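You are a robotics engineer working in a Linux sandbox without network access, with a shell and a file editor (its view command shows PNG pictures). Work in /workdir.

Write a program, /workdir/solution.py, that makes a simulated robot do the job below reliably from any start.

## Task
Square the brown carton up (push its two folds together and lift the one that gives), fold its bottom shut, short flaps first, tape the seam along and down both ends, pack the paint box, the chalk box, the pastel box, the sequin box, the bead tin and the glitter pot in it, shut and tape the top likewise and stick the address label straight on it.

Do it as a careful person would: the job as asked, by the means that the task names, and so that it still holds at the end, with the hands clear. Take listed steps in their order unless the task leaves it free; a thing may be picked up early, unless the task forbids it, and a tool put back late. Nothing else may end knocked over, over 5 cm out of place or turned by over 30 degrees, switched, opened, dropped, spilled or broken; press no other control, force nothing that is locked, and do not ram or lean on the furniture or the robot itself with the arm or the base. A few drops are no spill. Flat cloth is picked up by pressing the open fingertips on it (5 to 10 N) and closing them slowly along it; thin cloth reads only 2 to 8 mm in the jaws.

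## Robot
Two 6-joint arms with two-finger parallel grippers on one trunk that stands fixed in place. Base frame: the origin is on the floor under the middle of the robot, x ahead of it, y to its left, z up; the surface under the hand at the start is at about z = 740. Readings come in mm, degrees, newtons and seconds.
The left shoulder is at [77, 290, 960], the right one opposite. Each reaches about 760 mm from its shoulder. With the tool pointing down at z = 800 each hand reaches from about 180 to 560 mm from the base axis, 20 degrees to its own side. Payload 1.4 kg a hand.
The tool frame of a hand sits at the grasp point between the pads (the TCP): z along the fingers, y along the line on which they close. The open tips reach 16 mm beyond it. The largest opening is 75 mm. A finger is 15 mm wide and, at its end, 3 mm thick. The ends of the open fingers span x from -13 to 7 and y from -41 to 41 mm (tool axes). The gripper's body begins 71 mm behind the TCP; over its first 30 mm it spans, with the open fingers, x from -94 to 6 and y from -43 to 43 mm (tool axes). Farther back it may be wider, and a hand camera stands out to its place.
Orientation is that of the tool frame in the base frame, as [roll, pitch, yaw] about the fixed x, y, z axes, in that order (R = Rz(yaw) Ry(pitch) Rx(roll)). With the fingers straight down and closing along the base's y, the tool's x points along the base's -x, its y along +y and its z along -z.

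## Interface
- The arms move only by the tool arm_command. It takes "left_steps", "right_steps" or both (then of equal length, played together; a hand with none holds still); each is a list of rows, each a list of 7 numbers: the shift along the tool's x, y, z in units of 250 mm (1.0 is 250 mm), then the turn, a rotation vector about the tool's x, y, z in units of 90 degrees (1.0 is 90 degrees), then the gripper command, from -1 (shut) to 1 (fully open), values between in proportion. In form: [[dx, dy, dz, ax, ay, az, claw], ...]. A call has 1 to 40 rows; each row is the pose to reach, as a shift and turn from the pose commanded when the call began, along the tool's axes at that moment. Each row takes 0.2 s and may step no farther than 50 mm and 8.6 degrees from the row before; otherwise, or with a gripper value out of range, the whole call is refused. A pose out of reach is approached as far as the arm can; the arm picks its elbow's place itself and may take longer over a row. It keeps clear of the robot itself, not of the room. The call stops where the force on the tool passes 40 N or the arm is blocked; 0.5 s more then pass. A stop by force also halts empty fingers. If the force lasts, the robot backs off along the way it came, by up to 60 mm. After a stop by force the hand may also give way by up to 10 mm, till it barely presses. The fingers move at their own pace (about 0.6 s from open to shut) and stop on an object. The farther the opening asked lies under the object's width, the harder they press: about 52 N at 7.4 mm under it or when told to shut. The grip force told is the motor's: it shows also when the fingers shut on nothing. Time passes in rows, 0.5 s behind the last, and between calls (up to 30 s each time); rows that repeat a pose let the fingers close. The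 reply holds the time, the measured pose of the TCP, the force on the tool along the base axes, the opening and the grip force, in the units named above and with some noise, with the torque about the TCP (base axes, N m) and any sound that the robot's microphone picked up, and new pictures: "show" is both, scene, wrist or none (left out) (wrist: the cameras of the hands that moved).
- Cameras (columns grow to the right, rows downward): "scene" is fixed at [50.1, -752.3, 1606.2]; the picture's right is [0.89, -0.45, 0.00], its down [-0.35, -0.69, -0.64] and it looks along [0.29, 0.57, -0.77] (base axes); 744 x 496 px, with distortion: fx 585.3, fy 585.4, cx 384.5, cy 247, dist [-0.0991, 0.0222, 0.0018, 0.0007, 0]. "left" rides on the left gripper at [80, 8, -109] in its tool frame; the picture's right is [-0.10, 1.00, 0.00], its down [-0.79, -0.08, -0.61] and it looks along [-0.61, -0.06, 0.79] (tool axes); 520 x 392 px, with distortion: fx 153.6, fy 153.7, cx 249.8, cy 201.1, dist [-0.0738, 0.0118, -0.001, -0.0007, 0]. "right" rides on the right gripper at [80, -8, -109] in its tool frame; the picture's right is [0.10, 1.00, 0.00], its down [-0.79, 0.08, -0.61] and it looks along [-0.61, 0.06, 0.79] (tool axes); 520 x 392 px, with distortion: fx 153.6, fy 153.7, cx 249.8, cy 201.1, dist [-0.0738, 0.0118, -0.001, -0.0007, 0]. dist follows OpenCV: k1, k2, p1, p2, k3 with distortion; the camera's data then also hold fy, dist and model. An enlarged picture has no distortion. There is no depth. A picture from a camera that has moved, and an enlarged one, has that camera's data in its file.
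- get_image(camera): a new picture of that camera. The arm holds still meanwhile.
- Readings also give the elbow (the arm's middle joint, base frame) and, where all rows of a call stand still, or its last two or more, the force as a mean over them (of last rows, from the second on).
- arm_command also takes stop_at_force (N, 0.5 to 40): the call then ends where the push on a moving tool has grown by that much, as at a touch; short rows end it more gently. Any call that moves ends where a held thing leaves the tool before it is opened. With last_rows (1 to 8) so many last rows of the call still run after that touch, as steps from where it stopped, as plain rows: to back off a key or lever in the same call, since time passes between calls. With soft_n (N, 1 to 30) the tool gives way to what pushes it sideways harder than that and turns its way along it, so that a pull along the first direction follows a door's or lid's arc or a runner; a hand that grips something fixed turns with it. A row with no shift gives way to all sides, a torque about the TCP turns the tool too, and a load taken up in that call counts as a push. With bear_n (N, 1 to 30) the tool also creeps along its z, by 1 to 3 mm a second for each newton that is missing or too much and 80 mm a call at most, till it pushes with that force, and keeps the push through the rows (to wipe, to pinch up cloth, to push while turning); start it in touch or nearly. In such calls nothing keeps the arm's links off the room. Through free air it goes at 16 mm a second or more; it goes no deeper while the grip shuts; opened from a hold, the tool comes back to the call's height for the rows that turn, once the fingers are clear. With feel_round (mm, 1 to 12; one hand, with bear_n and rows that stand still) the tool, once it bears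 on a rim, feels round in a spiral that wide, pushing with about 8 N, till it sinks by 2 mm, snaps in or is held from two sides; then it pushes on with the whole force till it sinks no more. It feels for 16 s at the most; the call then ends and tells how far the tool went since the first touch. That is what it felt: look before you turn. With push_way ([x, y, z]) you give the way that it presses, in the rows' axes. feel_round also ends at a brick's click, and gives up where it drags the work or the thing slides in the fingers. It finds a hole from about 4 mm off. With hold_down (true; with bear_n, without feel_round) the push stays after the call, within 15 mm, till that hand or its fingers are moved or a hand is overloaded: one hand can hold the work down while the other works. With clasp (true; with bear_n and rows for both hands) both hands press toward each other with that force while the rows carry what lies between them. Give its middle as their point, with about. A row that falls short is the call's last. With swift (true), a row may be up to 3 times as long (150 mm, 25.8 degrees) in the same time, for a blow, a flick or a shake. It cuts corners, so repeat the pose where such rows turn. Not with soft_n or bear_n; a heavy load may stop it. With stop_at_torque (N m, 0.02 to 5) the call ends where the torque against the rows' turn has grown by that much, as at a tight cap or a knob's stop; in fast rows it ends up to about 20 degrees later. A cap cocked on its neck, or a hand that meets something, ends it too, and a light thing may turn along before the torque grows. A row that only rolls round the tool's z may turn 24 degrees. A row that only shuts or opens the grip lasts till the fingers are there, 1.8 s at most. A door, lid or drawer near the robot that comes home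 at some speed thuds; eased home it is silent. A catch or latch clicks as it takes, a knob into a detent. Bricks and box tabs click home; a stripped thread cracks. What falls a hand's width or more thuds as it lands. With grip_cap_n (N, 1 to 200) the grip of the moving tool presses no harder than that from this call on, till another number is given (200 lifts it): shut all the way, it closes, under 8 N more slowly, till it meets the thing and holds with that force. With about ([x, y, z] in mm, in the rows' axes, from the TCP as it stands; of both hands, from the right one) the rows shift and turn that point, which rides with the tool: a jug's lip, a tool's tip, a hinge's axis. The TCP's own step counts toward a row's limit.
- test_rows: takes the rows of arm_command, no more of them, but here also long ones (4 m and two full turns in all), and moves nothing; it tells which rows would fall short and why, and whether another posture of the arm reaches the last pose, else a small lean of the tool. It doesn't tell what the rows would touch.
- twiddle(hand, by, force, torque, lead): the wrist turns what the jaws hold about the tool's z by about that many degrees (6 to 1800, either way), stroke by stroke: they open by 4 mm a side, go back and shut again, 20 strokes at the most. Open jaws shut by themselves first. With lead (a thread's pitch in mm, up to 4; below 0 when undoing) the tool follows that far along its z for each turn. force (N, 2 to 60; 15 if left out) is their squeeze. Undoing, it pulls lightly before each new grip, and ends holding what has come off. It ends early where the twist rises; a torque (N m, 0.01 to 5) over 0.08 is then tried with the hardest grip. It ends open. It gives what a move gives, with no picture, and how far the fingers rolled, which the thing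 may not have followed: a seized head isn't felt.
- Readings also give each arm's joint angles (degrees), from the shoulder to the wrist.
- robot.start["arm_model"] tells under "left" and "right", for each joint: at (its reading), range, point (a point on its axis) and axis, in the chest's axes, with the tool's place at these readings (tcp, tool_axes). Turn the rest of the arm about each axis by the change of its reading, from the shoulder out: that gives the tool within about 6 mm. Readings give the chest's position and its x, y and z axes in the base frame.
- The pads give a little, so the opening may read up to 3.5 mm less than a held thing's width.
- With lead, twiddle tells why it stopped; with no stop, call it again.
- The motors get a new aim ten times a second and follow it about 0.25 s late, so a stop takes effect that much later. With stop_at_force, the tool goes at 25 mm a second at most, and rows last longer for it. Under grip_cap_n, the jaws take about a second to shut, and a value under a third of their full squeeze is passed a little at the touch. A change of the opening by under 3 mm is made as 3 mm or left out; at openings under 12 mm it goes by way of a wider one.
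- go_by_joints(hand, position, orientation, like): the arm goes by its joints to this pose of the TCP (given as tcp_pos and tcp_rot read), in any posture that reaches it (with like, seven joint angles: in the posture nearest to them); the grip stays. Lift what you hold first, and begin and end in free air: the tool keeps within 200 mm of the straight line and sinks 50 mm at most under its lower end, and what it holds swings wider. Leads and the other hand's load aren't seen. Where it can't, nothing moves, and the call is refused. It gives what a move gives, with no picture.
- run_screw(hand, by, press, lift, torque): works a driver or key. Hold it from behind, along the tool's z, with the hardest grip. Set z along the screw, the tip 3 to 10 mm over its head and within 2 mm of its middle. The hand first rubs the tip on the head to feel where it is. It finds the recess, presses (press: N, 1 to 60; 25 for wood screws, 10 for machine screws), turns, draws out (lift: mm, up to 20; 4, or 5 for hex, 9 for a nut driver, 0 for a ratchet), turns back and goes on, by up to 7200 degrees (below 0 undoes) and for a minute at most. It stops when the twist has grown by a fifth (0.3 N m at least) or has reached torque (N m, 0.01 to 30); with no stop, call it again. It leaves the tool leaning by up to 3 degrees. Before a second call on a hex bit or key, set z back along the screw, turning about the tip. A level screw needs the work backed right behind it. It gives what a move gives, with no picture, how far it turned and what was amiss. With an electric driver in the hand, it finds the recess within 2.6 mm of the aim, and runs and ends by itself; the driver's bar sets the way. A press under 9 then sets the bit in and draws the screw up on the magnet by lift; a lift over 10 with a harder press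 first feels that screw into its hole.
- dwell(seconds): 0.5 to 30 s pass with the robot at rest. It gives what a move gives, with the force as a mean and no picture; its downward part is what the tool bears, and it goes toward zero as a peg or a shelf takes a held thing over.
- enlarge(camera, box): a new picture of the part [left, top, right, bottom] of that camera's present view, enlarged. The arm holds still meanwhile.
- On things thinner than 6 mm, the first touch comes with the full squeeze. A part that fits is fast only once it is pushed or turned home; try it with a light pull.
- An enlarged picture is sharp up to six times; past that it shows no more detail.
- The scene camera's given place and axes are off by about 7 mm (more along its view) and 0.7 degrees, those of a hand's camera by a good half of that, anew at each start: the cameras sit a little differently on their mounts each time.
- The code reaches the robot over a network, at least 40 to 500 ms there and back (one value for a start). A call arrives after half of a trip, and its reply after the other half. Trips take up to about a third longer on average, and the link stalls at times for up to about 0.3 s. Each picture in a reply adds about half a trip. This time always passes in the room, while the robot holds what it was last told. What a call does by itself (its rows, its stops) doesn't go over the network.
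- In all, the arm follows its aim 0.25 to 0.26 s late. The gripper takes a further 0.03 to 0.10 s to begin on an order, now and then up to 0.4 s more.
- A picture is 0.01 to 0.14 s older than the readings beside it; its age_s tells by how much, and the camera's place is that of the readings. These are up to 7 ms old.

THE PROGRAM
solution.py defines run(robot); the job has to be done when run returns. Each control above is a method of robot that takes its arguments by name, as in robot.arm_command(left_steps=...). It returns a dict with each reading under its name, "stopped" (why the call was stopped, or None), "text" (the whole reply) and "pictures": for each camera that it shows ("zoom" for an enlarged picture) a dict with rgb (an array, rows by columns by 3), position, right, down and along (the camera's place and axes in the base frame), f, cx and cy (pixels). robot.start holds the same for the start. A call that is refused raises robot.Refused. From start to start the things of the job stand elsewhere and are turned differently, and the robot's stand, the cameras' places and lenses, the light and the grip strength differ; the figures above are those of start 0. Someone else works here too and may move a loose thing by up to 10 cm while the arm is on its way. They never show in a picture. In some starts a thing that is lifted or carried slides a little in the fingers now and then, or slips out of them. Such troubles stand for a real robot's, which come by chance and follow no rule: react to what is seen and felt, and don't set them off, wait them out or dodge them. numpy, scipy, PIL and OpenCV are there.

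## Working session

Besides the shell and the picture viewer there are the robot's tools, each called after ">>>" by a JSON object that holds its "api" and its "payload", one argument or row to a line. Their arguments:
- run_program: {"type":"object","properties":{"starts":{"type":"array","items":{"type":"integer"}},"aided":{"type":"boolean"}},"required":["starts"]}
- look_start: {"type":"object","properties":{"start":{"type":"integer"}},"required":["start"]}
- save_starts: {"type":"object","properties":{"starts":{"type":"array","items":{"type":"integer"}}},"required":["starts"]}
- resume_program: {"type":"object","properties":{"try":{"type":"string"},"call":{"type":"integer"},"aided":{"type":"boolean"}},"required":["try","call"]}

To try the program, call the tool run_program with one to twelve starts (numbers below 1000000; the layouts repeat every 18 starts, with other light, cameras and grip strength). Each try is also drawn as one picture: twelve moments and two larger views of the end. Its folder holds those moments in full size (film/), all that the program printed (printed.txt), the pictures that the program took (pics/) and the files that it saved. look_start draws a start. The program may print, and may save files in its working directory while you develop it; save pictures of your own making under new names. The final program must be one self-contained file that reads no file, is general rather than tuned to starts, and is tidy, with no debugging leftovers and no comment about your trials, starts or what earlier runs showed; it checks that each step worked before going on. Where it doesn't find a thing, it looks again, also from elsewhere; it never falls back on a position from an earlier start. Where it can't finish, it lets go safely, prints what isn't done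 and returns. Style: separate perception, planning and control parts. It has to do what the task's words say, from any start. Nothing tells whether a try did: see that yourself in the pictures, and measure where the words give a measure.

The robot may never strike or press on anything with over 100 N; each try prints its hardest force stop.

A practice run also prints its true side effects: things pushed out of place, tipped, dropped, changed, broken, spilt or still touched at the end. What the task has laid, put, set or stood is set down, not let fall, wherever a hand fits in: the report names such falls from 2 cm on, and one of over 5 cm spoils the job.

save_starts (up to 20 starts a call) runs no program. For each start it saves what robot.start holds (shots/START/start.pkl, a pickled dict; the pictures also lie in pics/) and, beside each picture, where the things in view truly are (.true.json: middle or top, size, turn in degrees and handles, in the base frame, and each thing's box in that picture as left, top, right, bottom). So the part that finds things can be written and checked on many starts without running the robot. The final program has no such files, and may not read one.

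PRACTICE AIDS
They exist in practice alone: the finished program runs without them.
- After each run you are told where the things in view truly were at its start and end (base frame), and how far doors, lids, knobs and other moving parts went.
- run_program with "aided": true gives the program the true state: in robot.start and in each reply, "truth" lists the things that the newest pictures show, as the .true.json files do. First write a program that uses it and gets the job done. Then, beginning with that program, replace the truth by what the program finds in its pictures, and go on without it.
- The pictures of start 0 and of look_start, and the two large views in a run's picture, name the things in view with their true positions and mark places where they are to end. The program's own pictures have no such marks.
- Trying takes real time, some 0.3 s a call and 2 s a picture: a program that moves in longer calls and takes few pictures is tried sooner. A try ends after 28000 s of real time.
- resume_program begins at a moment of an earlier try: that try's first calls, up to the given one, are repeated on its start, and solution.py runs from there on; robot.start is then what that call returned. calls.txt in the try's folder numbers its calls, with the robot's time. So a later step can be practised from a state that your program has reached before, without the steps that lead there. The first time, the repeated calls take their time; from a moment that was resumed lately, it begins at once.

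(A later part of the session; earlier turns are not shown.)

```bash
cd /workdir && wc -l m/*.py && cat m/h_job.py
```

```text
   171 m/a_geo.py
   158 m/b_body.py
   146 m/c_things.py
   535 m/d_see.py
   191 m/e_plan.py
   416 m/e_plan2.py
   169 m/f_control.py
   266 m/g_job.py
   526 m/h_job.py
  2578 total
SHORT_YAW, PACKING_YAW = -5.0, -27.0  # how the carton stands for its short bottom flaps, and for packing and its short top flaps
CREASE_SETS = 20.0  # seconds for which a fold is held
FLIP_OFFSET = 38.0  # how far from the middle of its walls the carton is held to be turned over


class Job(Bench):
    def __init__(self, robot):
        super().__init__(robot)
        self.station = self.gun_home = self.grip = None
        self.packed, self.label_laid = [], False

    def steps(self):
        def closing(end):
            return [(f'fold the short {end} flaps', self.fold_short_flaps), (f'fold the long {end} flaps', self.fold_long_flaps),
                    (f'tape the {end}', self.tape)]

        return ([('calibrate', self.calibrate), ('find the things', self.survey), ('square the carton up', self.square_up),
                 ('stand it bottom up', self.stand_up)] + closing('bottom') + [('turn the carton over', self.turn_over)]
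                + [(f'pack the {good.name}', lambda good=good: self.pack(good)) for good in GOODS]
                + closing('top') + [('put the tape gun back', self.return_gun), ('stick the label on', self.stick_label)])

    def attempt(self, name, step):
        """Does a step; after a trouble it lets go and begins the step anew, with fresh looks. Tells whether it got done."""
        for again in range(4):
            try:
                if again:
                    self.let_go()
                step()
                return True
            except Exception as trouble:
                print(f'Trying to {name}: {trouble}')
                say('  TROUBLE', self.rig.robot.n, repr(trouble), traceback.format_exc().count('File'), [f.name + ':%d' % f.lineno for f in traceback.extract_tb(trouble.__traceback__)])
        return False

    def stand_back(self):
        self.let_go()
        for hand in HANDS:
            self.park(hand)

    # ------------------------------------------------------------------------------------------------ squaring up
    def square_up(self):
        for attempt in range(7):
            self.see_tube()
            if 84 <= self.tube.shear <= 104:
                return
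            if self.tube.shear >= AJAR:
                self.push_over(136, 3 + 2 * attempt)
            elif self.make_room():
                self.break_open((0, -3, 1.5)[attempt % 3], min(26 + attempt, 30))
        raise Trouble('the carton does not stay square')

    def make_room(self):
        """Moves the tape gun from where the right hand has to go, or the flat tube away from the robot; tells if neither was needed."""
        cramped = swing_room(self.tube.frame) < 3
        goal = plan_tube_place(self.planner, self.tube) if cramped else self.tube.frame
        room = [Box.spanning(goal, (-70, -LENGTH / 2 - WIDTH - 35, 0), (70, 0, 100))] + Tube(goal, 2).boxes() * int(cramped)
        if any((box.distance(apply_each(self.gun, GUN_BALLS[:, :3])) < GUN_BALLS[:, 3]).any() for box in room):
            self.see_gun()
            self.move_gun(room + self.tube.boxes())
        elif cramped:
            self.drag(self.tube.frame, goal, vec(70, (30, -170), (9, 11)), WIDTH * sin(self.tube.shear))
            self.set_tube(Tube(goal, self.tube.shear / 2))
        else:
            return True
        return False

    def break_open(self, offset, force):
        """Pushes the two folds together and lifts the right one as it gives. `offset` is added to the right tips' height."""
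        left, right, across = self.arms['left'], self.arms['right'], self.tube.frame[:3, 1]
        stop, low_stop = plan_stop(self.planner, self.tube, self.tube.shear < FLAT), plan_stop(self.planner, self.tube, False)
        lift, forces = plan_lift(self.planner, self.tube, force)

        def squeeze(tool, push):
            holding = low_stop[1] if tool[2, 3] > TABLE + 150 else stop[1]
            self.move({'left': Path.through(holding, -min(8 + push @ across, 20) * EZ - max(push @ across - 7, 0) * across),
                       'right': Path.through(tool, push)}, step=6, turn=3, hold=2)
            return apply(tool, FINGERTIP) - right.tip

        self.go('left', stop[0], 0)
        self.go('right', lift[0], 0)
        self.move({'left': raised(stop[1], 12), 'right': raised(lift[1], 12)}, step=12)
        self.move({'left': Path.through(stop[1], -5 * EZ), 'right': Path.through(lift[1], -4 * EZ)}, step=3, hold=2)
        arc, trim = raised(lift[2:], right.tip[2] - TABLE + offset), 0
        for _ in range(3):
            trim += 0.7 * (squeeze(shifted(arc[0], trim * EZ - 10 * across), 0 * across)[2] - trim)
        arc = shifted(arc, -across * (across @ squeeze(raised(arc[0], trim), 4 * across)))
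        reached = next((k for k in range(len(arc)) if norm(squeeze(raised(arc[k], trim / (1 + k)), forces[k])) > 25), len(arc) - 1)
        say('   spans', reached, norm(left.tip - right.tip))
        if reached > 7 and norm(left.tip - right.tip) < LENGTH + WIDTH - 38:
            self.rig.wait(3)
            self.move({'right': shifted(arc[reached:7:-1], 8 * (EZ - across))}, step=8)
            self.set_tube(self.tube._replace(shear=45))
        else:
            for tool in arc[reached::-2]:
                squeeze(tool, 5 * across)
        self.move({'left': raised(left.goal, 4), 'right': shifted(right.goal, -20 * across)}, step=6)
        self.move({'left': low_stop[2], 'right': raised(right.goal, 50)}, step=12)

    def push_over(self, shear, seconds):
        """Leans the tube well past square and holds it there, since it springs back."""
        shears = np.r_[np.linspace(min(self.tube.shear, 90) - 6, 96, 5), STOP_UNTIL, 114, 124, shear]
        stop, (push, forces) = plan_stop(self.planner, self.tube, False), plan_shear(self.planner, self.tube, shears, FULL_OPENING)
        self.go('left', stop[0], 0)
        self.go('right', push[0], FULL_OPENING)
        self.move({'left': raised(stop[1], 12), 'right': push[1]}, step=12)
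        self.move({'left': Path.through(stop[1], -4 * EZ)}, step=3, hold=1)
        self.move({'right': Path.through(push[2:8], forces[2:8])}, step=10, hold=2)
        self.move({'left': stop[2]}, step=15)
        self.set_tube(self.tube._replace(shear=STOP_UNTIL))
        self.park('left')
        self.move({'right': Path.through(push[8:], forces[8:])}, step=6, hold=2)
        self.rig.wait(seconds)
        self.move({'right': Path.through(push[:5:-1], forces[:5:-1] / 2)}, step=8)
        self.move({'right': shifted(push[6], rotate(self.tube.frame, ((0, -35, 20), (0, -80, 50))))}, step=12)
        self.set_tube(self.tube._replace(shear=90))

    # ------------------------------------------------------------------------------------------------ carrying the carton
    def carry(self, frames, rolls, half, body, spin, weight=0.7):
        """Takes the carton between the fingertips of both hands through these frames and rolls, and lets go of it."""
        def carton_at(frames, rolls):
            return [Box.spanning(turned(frames, EY, rolls), *body)]

        plans = {hand: plan_clasp(self.planner, hand, frames, rolls, half, spin, carton_at) for hand in HANDS}
        for hand in HANDS:
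            self.go(hand, plans[hand][0], 0)
        self.move({hand: plans[hand][1] for hand in HANDS}, step=15)
        squeeze = {hand: -SIDE[hand] * (6 + weight / 2) * frames[:, :3, 1] for hand in HANDS}
        self.move({hand: Path.through(plans[hand][2], squeeze[hand][0]) for hand in HANDS}, step=5, hold=2)
        across = apply(inv(frames[0]), self.arms['left'].tip) - apply(inv(frames[0]), self.arms['right'].tip)
        gripped = np.all(np.abs(across - 2 * half * EY) < (25, 12, 25))
        if gripped:
            self.move({hand: Path.through(plans[hand][3:-3], squeeze[hand][1:-1] + EZ * weight / 2) for hand in HANDS}, step=10, turn=4)
            self.move({hand: Path.through(plans[hand][-3], squeeze[hand][-1]) for hand in HANDS}, step=5, hold=2)
        out = [-2, -1] if gripped else [1, 0]
        self.move({hand: plans[hand][out] for hand in HANDS}, step=8)
        return gripped

    def stand_up(self):
        for _ in range(3):
            if self.carton is None:
                self.square_up()
                self.station = plan_station(self.planner, self.sheet)
                grasp = self.tube.frame @ pose(vec(0, -cos(self.tube.shear), sin(self.tube.shear)) * WIDTH / 2 + EZ * CARD / 2)
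                goal = level_pose(*self.station, TABLE, SHORT_YAW)
                frames = np.concatenate([raised(grasp, vec(0, 25)), raised(goal, vec(*[175] * 7, ON_FLAPS + 8, ON_FLAPS - 3))])
                size = vec(ON_FLAPS, (LENGTH + CARD) / 2, (WIDTH + CARD) / 2)
                if not self.carry(frames, np.r_[0, 0, np.linspace(0, 92, 7), 92, 92], size[1], (-size, size), -35):
                    continue
                self.set_carton(Carton(goal, ON_FLAPS, np.zeros(4)))
            self.see_carton()
            if self.carton.flaps.max() < 35:
                return
            self.set_tube(Tube(self.carton.frame, 90))
            self.carton = None
        raise Trouble('the carton could not be stood up')

    def turn_over(self):
        """Rolls the carton end over end, held by its long walls near the open end; its weight takes it the last of the way."""
        height = ON_FLAPS - FLIP_OFFSET
        size = vec((LENGTH + CARD) / 2, (WIDTH + CARD) / 2)
        for _ in range(3):
            self.see_carton()
            grasp = turned(self.carton.facing(45).frame, EZ, -90)
            goal = level_pose(*self.station, TABLE, -18)
            down = ON_BOTTOM + FLIP_OFFSET
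            frames = np.concatenate([raised(grasp, height + vec(0, 25)), raised(goal, vec(*[185] * 11, down + 25, down - 3))])
            rolls = -np.r_[0, 0, np.linspace(0, 150, 11), 150, 150]
            if self.carry(frames, rolls, size[1], ((*-size, -height), (*size, ON_BOTTOM + FLIP_OFFSET)), 15):
                self.set_carton(Carton(turned(goal, EZ, 90), ON_BOTTOM, np.zeros(4)))
                return self.turn_to(self.open_place())
        raise Trouble('the carton could not be taken by its sides')

    def open_place(self):
        """Where the carton belongs until its short flaps are folded."""
        if self.carton.middle == ON_FLAPS:
            return level_pose(*self.station, TABLE, SHORT_YAW)
        return level_pose(*packing_place(self.station, self.sheet), TABLE, PACKING_YAW)

    def turn_to(self, goal):
        """Slides the open carton to this frame and keeps it square, held by its upright long flaps."""
        for attempt in range(6):
            self.see_carton()
            self.set_carton(self.carton.facing(yaw_of(goal)))
            distance, angle = gap(self.carton.frame, goal)
            if abs(self.carton.skew) > 8.5 and angle < 25:
                plans, result = plan_unskew(self.planner, self.carton, 8 + 6 * attempt), self.carton._replace(skew=0.0)
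            elif distance > 16 or angle > 5:
                plans, result = dict([plan_turn(self.planner, self.carton, goal)]), self.carton._replace(frame=goal)
            else:
                return
            for hand, poses in plans.items():
                self.pinch_flap(hand, poses)
            self.move({hand: poses[2:-1] for hand, poses in plans.items()}, step=10, turn=3, hold=2)
            self.set_carton(result)
            for hand in plans:
                self.release_flap(hand)
        raise Trouble('the carton could not be set right')

    def pinch_flap(self, hand, poses):
        self.go(hand, poses, 44)
        self.move({hand: poses[1]}, step=12, hold=1)
        if self.rig.grip(hand, 0) < 1:
            self.rig.grip(hand, 44)
            raise Trouble('the fingers missed the flap')

    def release_flap(self, hand):
        self.move({hand: self.arms[hand].goal}, hold=1)
        self.rig.grip(hand, 44)
        self.move({hand: raised(self.arms[hand].goal, 60)}, step=15)
        self.rig.grip(hand, 0)

    def drag(self, frame, goal, points, give=0.0):
        """Slides a thing from one frame to the other, under the fingertips of both hands. It may first give way by `give`."""
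        plans = plan_drag(self.planner, frame, goal, points)
        for hand in HANDS:
            self.press(hand, plans[hand][0], 8, 35 + give)
        pulls = {hand: 2.5 * unit(np.diff(apply(plans[hand], FINGERTIP), axis=0)) - 8 * EZ for hand in HANDS}
        self.follow({hand: zip(plans[hand][1:], pulls[hand], itertools.repeat(-EZ)) for hand in HANDS}, 20, step=8, hold=1)
        self.move({hand: raised(self.arms[hand].tool, vec(0, 5, 40)) for hand in HANDS}, step=8)

    def slide_to(self, goal):
        """Slides the closed carton to this frame, clasped by its short walls."""
        size, height = vec(WIDTH + CARD, LENGTH + CARD) / 2, 80.0
        for _ in range(4):
            self.see_carton()
            self.set_carton(self.carton.facing(yaw_of(goal)))
            distance, angle = gap(self.carton.frame, goal)
            if distance < 20 and angle < 6:
                return
            frames = raised(between(self.carton.frame, goal, np.r_[0, np.linspace(0, 1, 7)]), height)
            if self.carry(frames, np.zeros(8), size[1], ((*-size, -height), (*size, self.carton.top - height)), 0, 0):
                self.set_carton(self.carton._replace(frame=goal))
        raise Trouble('the carton could not be slid into place')

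    # ------------------------------------------------------------------------------------------------ folding
    def fold(self, sides, last):
        """Folds two opposite flaps to this angle, one with each hand so that the pushes cancel, and holds them till the creases set."""
        sides = dict(zip(HANDS, sides))
        angles = np.linspace(np.clip(self.carton.flaps[list(sides.values())].min() - 10, 0, 60), last, int(last / 11))
        plans = {hand: plan_fold(self.planner, hand, self.carton, k, angles) for hand, k in sides.items()}
        for hand, (poses, _) in plans.items():
            self.go(hand, poses[0], 0)
        self.move({hand: poses[1] for hand, (poses, _) in plans.items()}, step=12)
        reached = self.follow({hand: zip(poses[2:], forces[2:]) for hand, (poses, forces) in plans.items()}, 12, step=8, hold=1)
        if reached == len(angles):
            self.rig.wait(CREASE_SETS)
        self.move({hand: poses[:reached + 2][::-1] for hand, (poses, _) in plans.items()}, step=14)
        flaps = self.carton.flaps.copy()
        flaps[list(sides.values())] = 0.6 * angles[max(reached - 1, 0)]
        self.set_carton(self.carton._replace(flaps=flaps))

    def fold_short_flaps(self):
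        for _ in range(3):
            self.turn_to(self.open_place())
            self.fold((0, 2), 149)
            self.see_carton()
            if self.carton.flaps[[0, 2]].min() > 70:
                return
        raise Trouble('the short flaps do not stay down')

    def fold_long_flaps(self):
        self.obstacles['packed'] = []
        for _ in range(4):
            self.see_carton(low='left')
            if self.carton.flaps[[1, 3]].min() > 43:
                return
            if self.carton.flaps[[1, 3]].max() < 25:
                self.turn_to(level_pose(*self.station, TABLE, taping_yaw(self.carton, self.station)))
            self.fold((3, 1), 90)
        raise Trouble('the long flaps do not stay bent')

    # ------------------------------------------------------------------------------------------------ the tape gun
    def take_gun(self, nominal):
        """Grips the lying gun by its handle and lifts it."""
        for _ in range(3):
            self.grip = plan_gun_grasp(self.planner, self.gun, nominal)[0]
            grasp = self.gun @ gun_grip(self.grip)
            self.go('right', raised(grasp, vec(70, 0)), 52)
            found = find_gun([self.rig.look('right', outline(gun_boxes(self.gun)))], self.gun)
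            distance, angle = gap(found.value @ gun_grip(self.grip), grasp)
            if found.agreement > 0.4 and distance < 20 and angle < 8:
                self.set_gun(found.value)
                grasp = self.gun @ gun_grip(self.grip)
                self.move({'right': raised(grasp, vec(45, 0))}, step=10, hold=2)
                if abs(self.rig.grip('right', 0) - 21) < 4:
                    self.gun_home = self.gun if self.gun_home is None else self.gun_home
                    self.lift('right', gun_load(self.grip), 90 * EZ)
                    self.obstacles['gun'] = []
                    return self.measure_grip()
                self.rig.grip('right', 52)
                self.move({'right': raised(grasp, 70)}, step=12)
            self.see_gun()
        raise Trouble('the tape gun could not be gripped')

    def measure_grip(self):
        """The handle may slide in the fingers: sees how it lies in them now, if the camera is on the roll's side."""
        arm = self.arms['right']
        if arm.opening < 15:
            raise Trouble('the tape gun has slipped out')
        if self.grip[3] == TAPING_GRIP[3]:
            view = self.rig.look('right', drum(arm.tool @ inv(gun_grip(self.grip)) @ HUB, 65, 0, 1))
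            found = find_grip(view, arm.tool, self.grip)
            say('   grip', self.grip, found)
            if found is not None:
                self.grip, arm.load = found, gun_load(found)

    def lay_gun(self, place):
        self.go('right', raised(place @ gun_grip(self.grip), vec(70, 0)))
        self.measure_grip()
        grasp = place @ gun_grip(self.grip)
        self.set_down('right', grasp, 52)
        self.move({'right': raised(grasp, 70)}, step=12)
        self.set_gun(place)
        self.rig.grip('right', 0)

    def move_gun(self, keep_clear):
        """Lays the gun clear of these boxes, and turned so that it can be taken for taping."""
        place = plan_gun_place(self.planner, self.gun, keep_clear)
        self.take_gun(TURNING_GRIP)
        self.lay_gun(place)

    def fetch_gun(self):
        """Takes the gun with the camera on the roller's side, after turning it on the table if the wrist needs that."""
        for _ in range(3):
            self.see_gun()
            if plan_gun_grasp(self.planner, self.gun, TAPING_GRIP)[1] >= -2:
                return self.take_gun(TAPING_GRIP)
            self.move_gun([block((*self.station - 165, TABLE), (*self.station + 165, 900))])
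        raise Trouble('the tape gun lies out of reach')

    def return_gun(self):
        for _ in range(3):
            self.see_gun()
            distance, angle = gap(self.gun @ pose(GUN_CENTRE), self.gun_home @ pose(GUN_CENTRE))
            if distance < 20 and angle < 10:
                return
            self.take_gun(TURNING_GRIP)
            self.lay_gun(self.gun_home)
        raise Trouble('the tape gun is not back in its place')

    # ------------------------------------------------------------------------------------------------ taping
    def hold_seam(self):
        """The left fingers press both long flaps flat."""
        self.fold_long_flaps()
        poses, openings, forces = plan_seam_hold(self.planner, self.carton, min(self.carton.flaps[[1, 3]].min() - 3, 75))
        self.go('left', poses, FULL_OPENING)
        self.move({'left': poses[1]}, step=10, hold=1)
        for tool, opening, force in zip(poses[2:], openings[2:], forces[2:]):
            self.move({'left': Path.through(tool, -force * EZ)}, step=6, hold=1, opening=opening)
        self.move({'left': Path.through(poses[-1], -22 * EZ)}, step=6, hold=2)
        self.set_carton(self.carton._replace(flaps=np.full(4, 90.0)))
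        self.see_carton(['right'], low='right')
        if self.carton.flaps[[1, 3]].min() < 76:
            raise Trouble('the long flaps do not go down')
        self.set_carton(self.carton._replace(flaps=np.full(4, 90.0)))

    def press(self, hand, tool, force, height=35.0):
        self.go(hand, raised(tool, height), 0)
        self.move({hand: raised(tool, 8)}, step=10)
        self.move({hand: Path.through(tool, -force * EZ)}, step=4, hold=2)

    def lift_off(self, hand, height=35):
        self.move({hand: raised(self.arms[hand].goal, vec(3, height))}, step=8)

    def roll(self, tracker, stations, steady=True):
        """Takes the roller through stations: y, z, the handle's slope, and the push along y and z.

        Tape that is laid is heard to come off the roll; where it is not, the roller presses harder.
        """
        tracker.point, silent = place_of(inv(gun_grip(self.grip))), 0
        for y, z, slope, *push in stations:
            tool, self.rig.heard = taping_pose(self.carton, y, z, slope) @ gun_grip(self.grip), ''
            force = rotate(self.carton.frame, (0, *push)) * (1 + 0.15 * min(silent, 3))
            for _ in range(3):
                self.move({'right': tracker.path(tool, force, force * steady)}, step=8, turn=3, hold=1)
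                e = rotate(inv(self.carton.frame), apply(self.arms['right'].tool, tracker.point) - apply(self.arms['right'].goal, tracker.point))
                say('   roll', self.rig.robot.n, vec(y, z, slope).round(), 'off', e.round(), 'shift', rotate(inv(self.carton.frame), tracker.shift).round(), 'trim', rotate(inv(self.carton.frame), tracker.trim), self.rig.heard)
                if not steady or tracker.learn() < 5:
                    break
            silent = 0 if 'rip' in self.rig.heard else silent + 1

    def tape(self):
        self.hold_seam()
        self.fetch_gun()
        gun_place, wall = self.gun, (LENGTH + CARD) / 2 + ROLLER
        ys = vec(-55, 0, 40, 80, 120, wall, wall)
        gun_way = taping_pose(self.carton, ys, vec(*[ROLLER] * 5, -10, -DOWN_THE_ENDS), slope_at(ys)) @ gun_grip(self.grip)
        side = plan_press(self.planner, 'left', raised(self.carton.frame, self.carton.top), [(59, 87, 0)], (-140, 38, -20), gun_way)[0]
        self.go('right', taping_pose(self.carton, -wall - 22, 25, UPRIGHT) @ gun_grip(self.grip))
        self.measure_grip()
        tracker = Tracker(self.arms['right'], gain=0.6)
        self.roll(tracker, [(-wall - 14, -DOWN_THE_ENDS, UPRIGHT, 0, 0)])
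        self.roll(tracker, [(-wall, z, UPRIGHT, 4.5, 0) for z in np.linspace(-DOWN_THE_ENDS, -12, 4)])
        self.roll(tracker, [(-wall, -4, UPRIGHT, 3.8, 0), (-wall + 4, 7, UPRIGHT, 2, -3.5)], False)
        self.roll(tracker, [(y, ROLLER, UPRIGHT, 0, -5.5) for y in (-114, -95, -76)])
        self.lift_off('left')
        self.press('left', side, 22)
        for ys in (np.linspace(-55, 30, 5), np.linspace(50, 112, 4)):
            self.measure_grip()
            self.roll(tracker, [(y, ROLLER, slope_at(y), 0, -5.5) for y in ys])
        self.roll(tracker, [(wall - 12, ROLLER, LEANING, 0, -5), (wall - 4, 9, LEANING, -3.5, -3.5), (wall, -1, LEANING, -4.5, 0)], False)
        self.roll(tracker, [(wall, z, LEANING, -5, 0) for z in np.linspace(-10, -DOWN_THE_ENDS, 4)])
        self.roll(tracker, [(wall + 14, -DOWN_THE_ENDS, LEANING, 0, 0), (wall + 30, -20, 50, 0, 0), (wall + 40, 60, 70, 0, 0)], False)
        self.lift_off('left', 60)
        self.lay_gun(gun_place)
        self.check_tape()

    def check_tape(self):
        self.see_carton(low='left')
        if self.carton.flaps[[1, 3]].min() < 76:
            raise Trouble('the tape does not hold the flaps')
        views = []
        for pitch in (35, 48):
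            views += [self.view_along_seam(hand, pitch) for hand in HANDS]
            say('   tape', taped_shares(views, self.carton))
            if min(taped_shares(views, self.carton)) > 0.85:
                return
        raise Trouble('the tape does not run along the whole seam and down both ends')

    # ------------------------------------------------------------------------------------------------ packing
    def pack(self, good):
        for _ in range(6):
            lifted = not self.obstacles[good.name]
            if lifted and self.is_in_carton(good):
                return self.packed.append(good)
            self.turn_to(self.open_place())
            self.obstacles['packed'] = [other.box(packed_pose(self.carton, other)) for other in self.packed]
            self.see_good(good)
            pick = plan_pick(self.planner, good, self.goods[good], packed_pose(self.carton, good, 9))
            say('   pick', pick.margin, pick.width, pick.here[:3, 2] * 57)
            if pick.margin < -7:
                self.bring_nearer(good)
            elif self.take(good, pick):
                self.put(pick, plan_way_in(self.planner, pick, self.carton))
        raise Trouble(f'the {good.name} could not be packed')

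    def bring_nearer(self, good):
        """Sets a good that is too far away or hemmed in where it is easy to take; the carton makes way if need be."""
        for attempt in range(3):
            pick = plan_pick(self.planner, good, self.goods[good], plan_staging(self.planner, good), True)
            say('   stage', pick.margin, pick.width, pick.here[:3, 2] * 57)
            if pick.margin >= -5 - 2 * attempt:
                break
            if attempt == 2:
                raise Trouble(f'the {good.name} lies out of reach')
            self.turn_to(plan_aside(self.planner, self.carton, place_of(self.goods[good])))
        if self.take(good, pick):
            self.put(pick, raised(pick.there, vec(60, 30)))
            self.set_good(good, pick.there @ inv(pick.grip))

    def take(self, good, pick):
        """Grips and lifts the good, if a last look shows it in its place; tells whether it did."""
        frame = self.goods[good]
        self.go('left', backed(pick.here, vec(70, 0)), min(pick.width + 20, FULL_OPENING))
        found = find_good([self.rig.look('left', drum(frame, 70, 0, 30))], good, frame, 12)
        shift = place_of(found.value - frame)
        say('   last look', shift, '%.2f %.2f' % found[1:], _d(found.value, self.rig.robot.fresh.get(good.name)))
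        if found.agreement < 0.25 or norm(shift) > 14:
            return False
        self.move({'left': backed(shifted(pick.here, shift), vec(35, 0))}, step=10, hold=2)
        self.rig.grip('left', 0)
        self.check_grip('left', pick.width)
        self.lift('left', good_load(good, pick), -70 * pick.here[:3, 2])
        self.obstacles[good.name] = []
        return True

    def put(self, pick, way):
        """Takes the good down this way, sets it down and comes back up."""
        self.go('left', np.concatenate([way, [pick.there]]))
        self.check_grip('left', pick.width)
        self.move({'left': way[1:]}, step=12, turn=3, hold=1)
        self.set_down('left', pick.there, pick.width + 7)
        self.move({'left': way[::-1]}, step=12, turn=4)
        self.rig.grip('left', 0)

    # ------------------------------------------------------------------------------------------------ the label
    def stick_label(self):
        if not self.label_laid:
            self.see_label()
            self.slide_to(labelling_place(self.station, self.label))
            self.lay_label(self.take_label())
        label = self.see_label_over_carton(label_place(self.carton), 0)
        for tool in plan_press(self.planner, 'left', label, vec((38, 0, -38), 0, 0), (-120, 50, 0)):
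            self.press('left', tool, 8)
            self.lift_off('left')

    def take_label(self):
        """Pinches the label's free end and peels it off the feeder; tells the hand's roll."""
        self.see_label()
        roll, poses = plan_label_pinch(self.planner, self.label, label_place(self.carton))
        self.go('right', poses, 30)
        self.move({'right': poses[1]}, step=8, hold=2)
        self.rig.grip('right', 0)
        self.lift('right', label_load(roll), 70 * EZ)
        return roll

    def lay_label(self, roll):
        """Lays the label down far end first. The left hand holds that end while the right one lets go."""
        right, place = self.arms['right'], label_place(self.carton)
        held = inv(label_tool(pose(), LABEL_PINCH, 0, 0, roll))
        self.go('right', label_tool(label_place(self.carton, -1), *LAYING[0], roll))
        aimed = place @ inv(self.see_label_over_carton(right.tool @ held, 8)) @ right.tool @ held
        way = label_tool(aimed, *LAYING.T, roll)
        press = plan_press(self.planner, 'left', place, [(35, 0, 0)], (-120, 45, 0), way[-1:])[0]
        self.go('right', way)
        self.go('left', raised(press, 90), 0)
        self.move({'right': way[:2]}, step=8, hold=3)
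        self.move({'right': way[2:]}, step=4, turn=3, hold=2)
        self.press('left', press, 8)
        self.label_laid, right.load = True, NO_LOAD
        self.rig.grip('right', 12)
        self.move({'right': label_tool(aimed, vec(-95, -110), vec(22, 70), 24, roll)}, step=6)
        self.lift_off('left')
        self.rig.grip('right', 0)


def run(robot):
    job = Job(robot)
    steps = job.steps()
    for index, (name, step) in enumerate(steps):
        if not job.attempt(name, step):
            print('Not done: ' + '; '.join(name for name, _ in steps[index:]))
            break
    else:
        print('The carton is packed, taped and labelled.')
    job.attempt('take the hands clear', job.stand_back)
```

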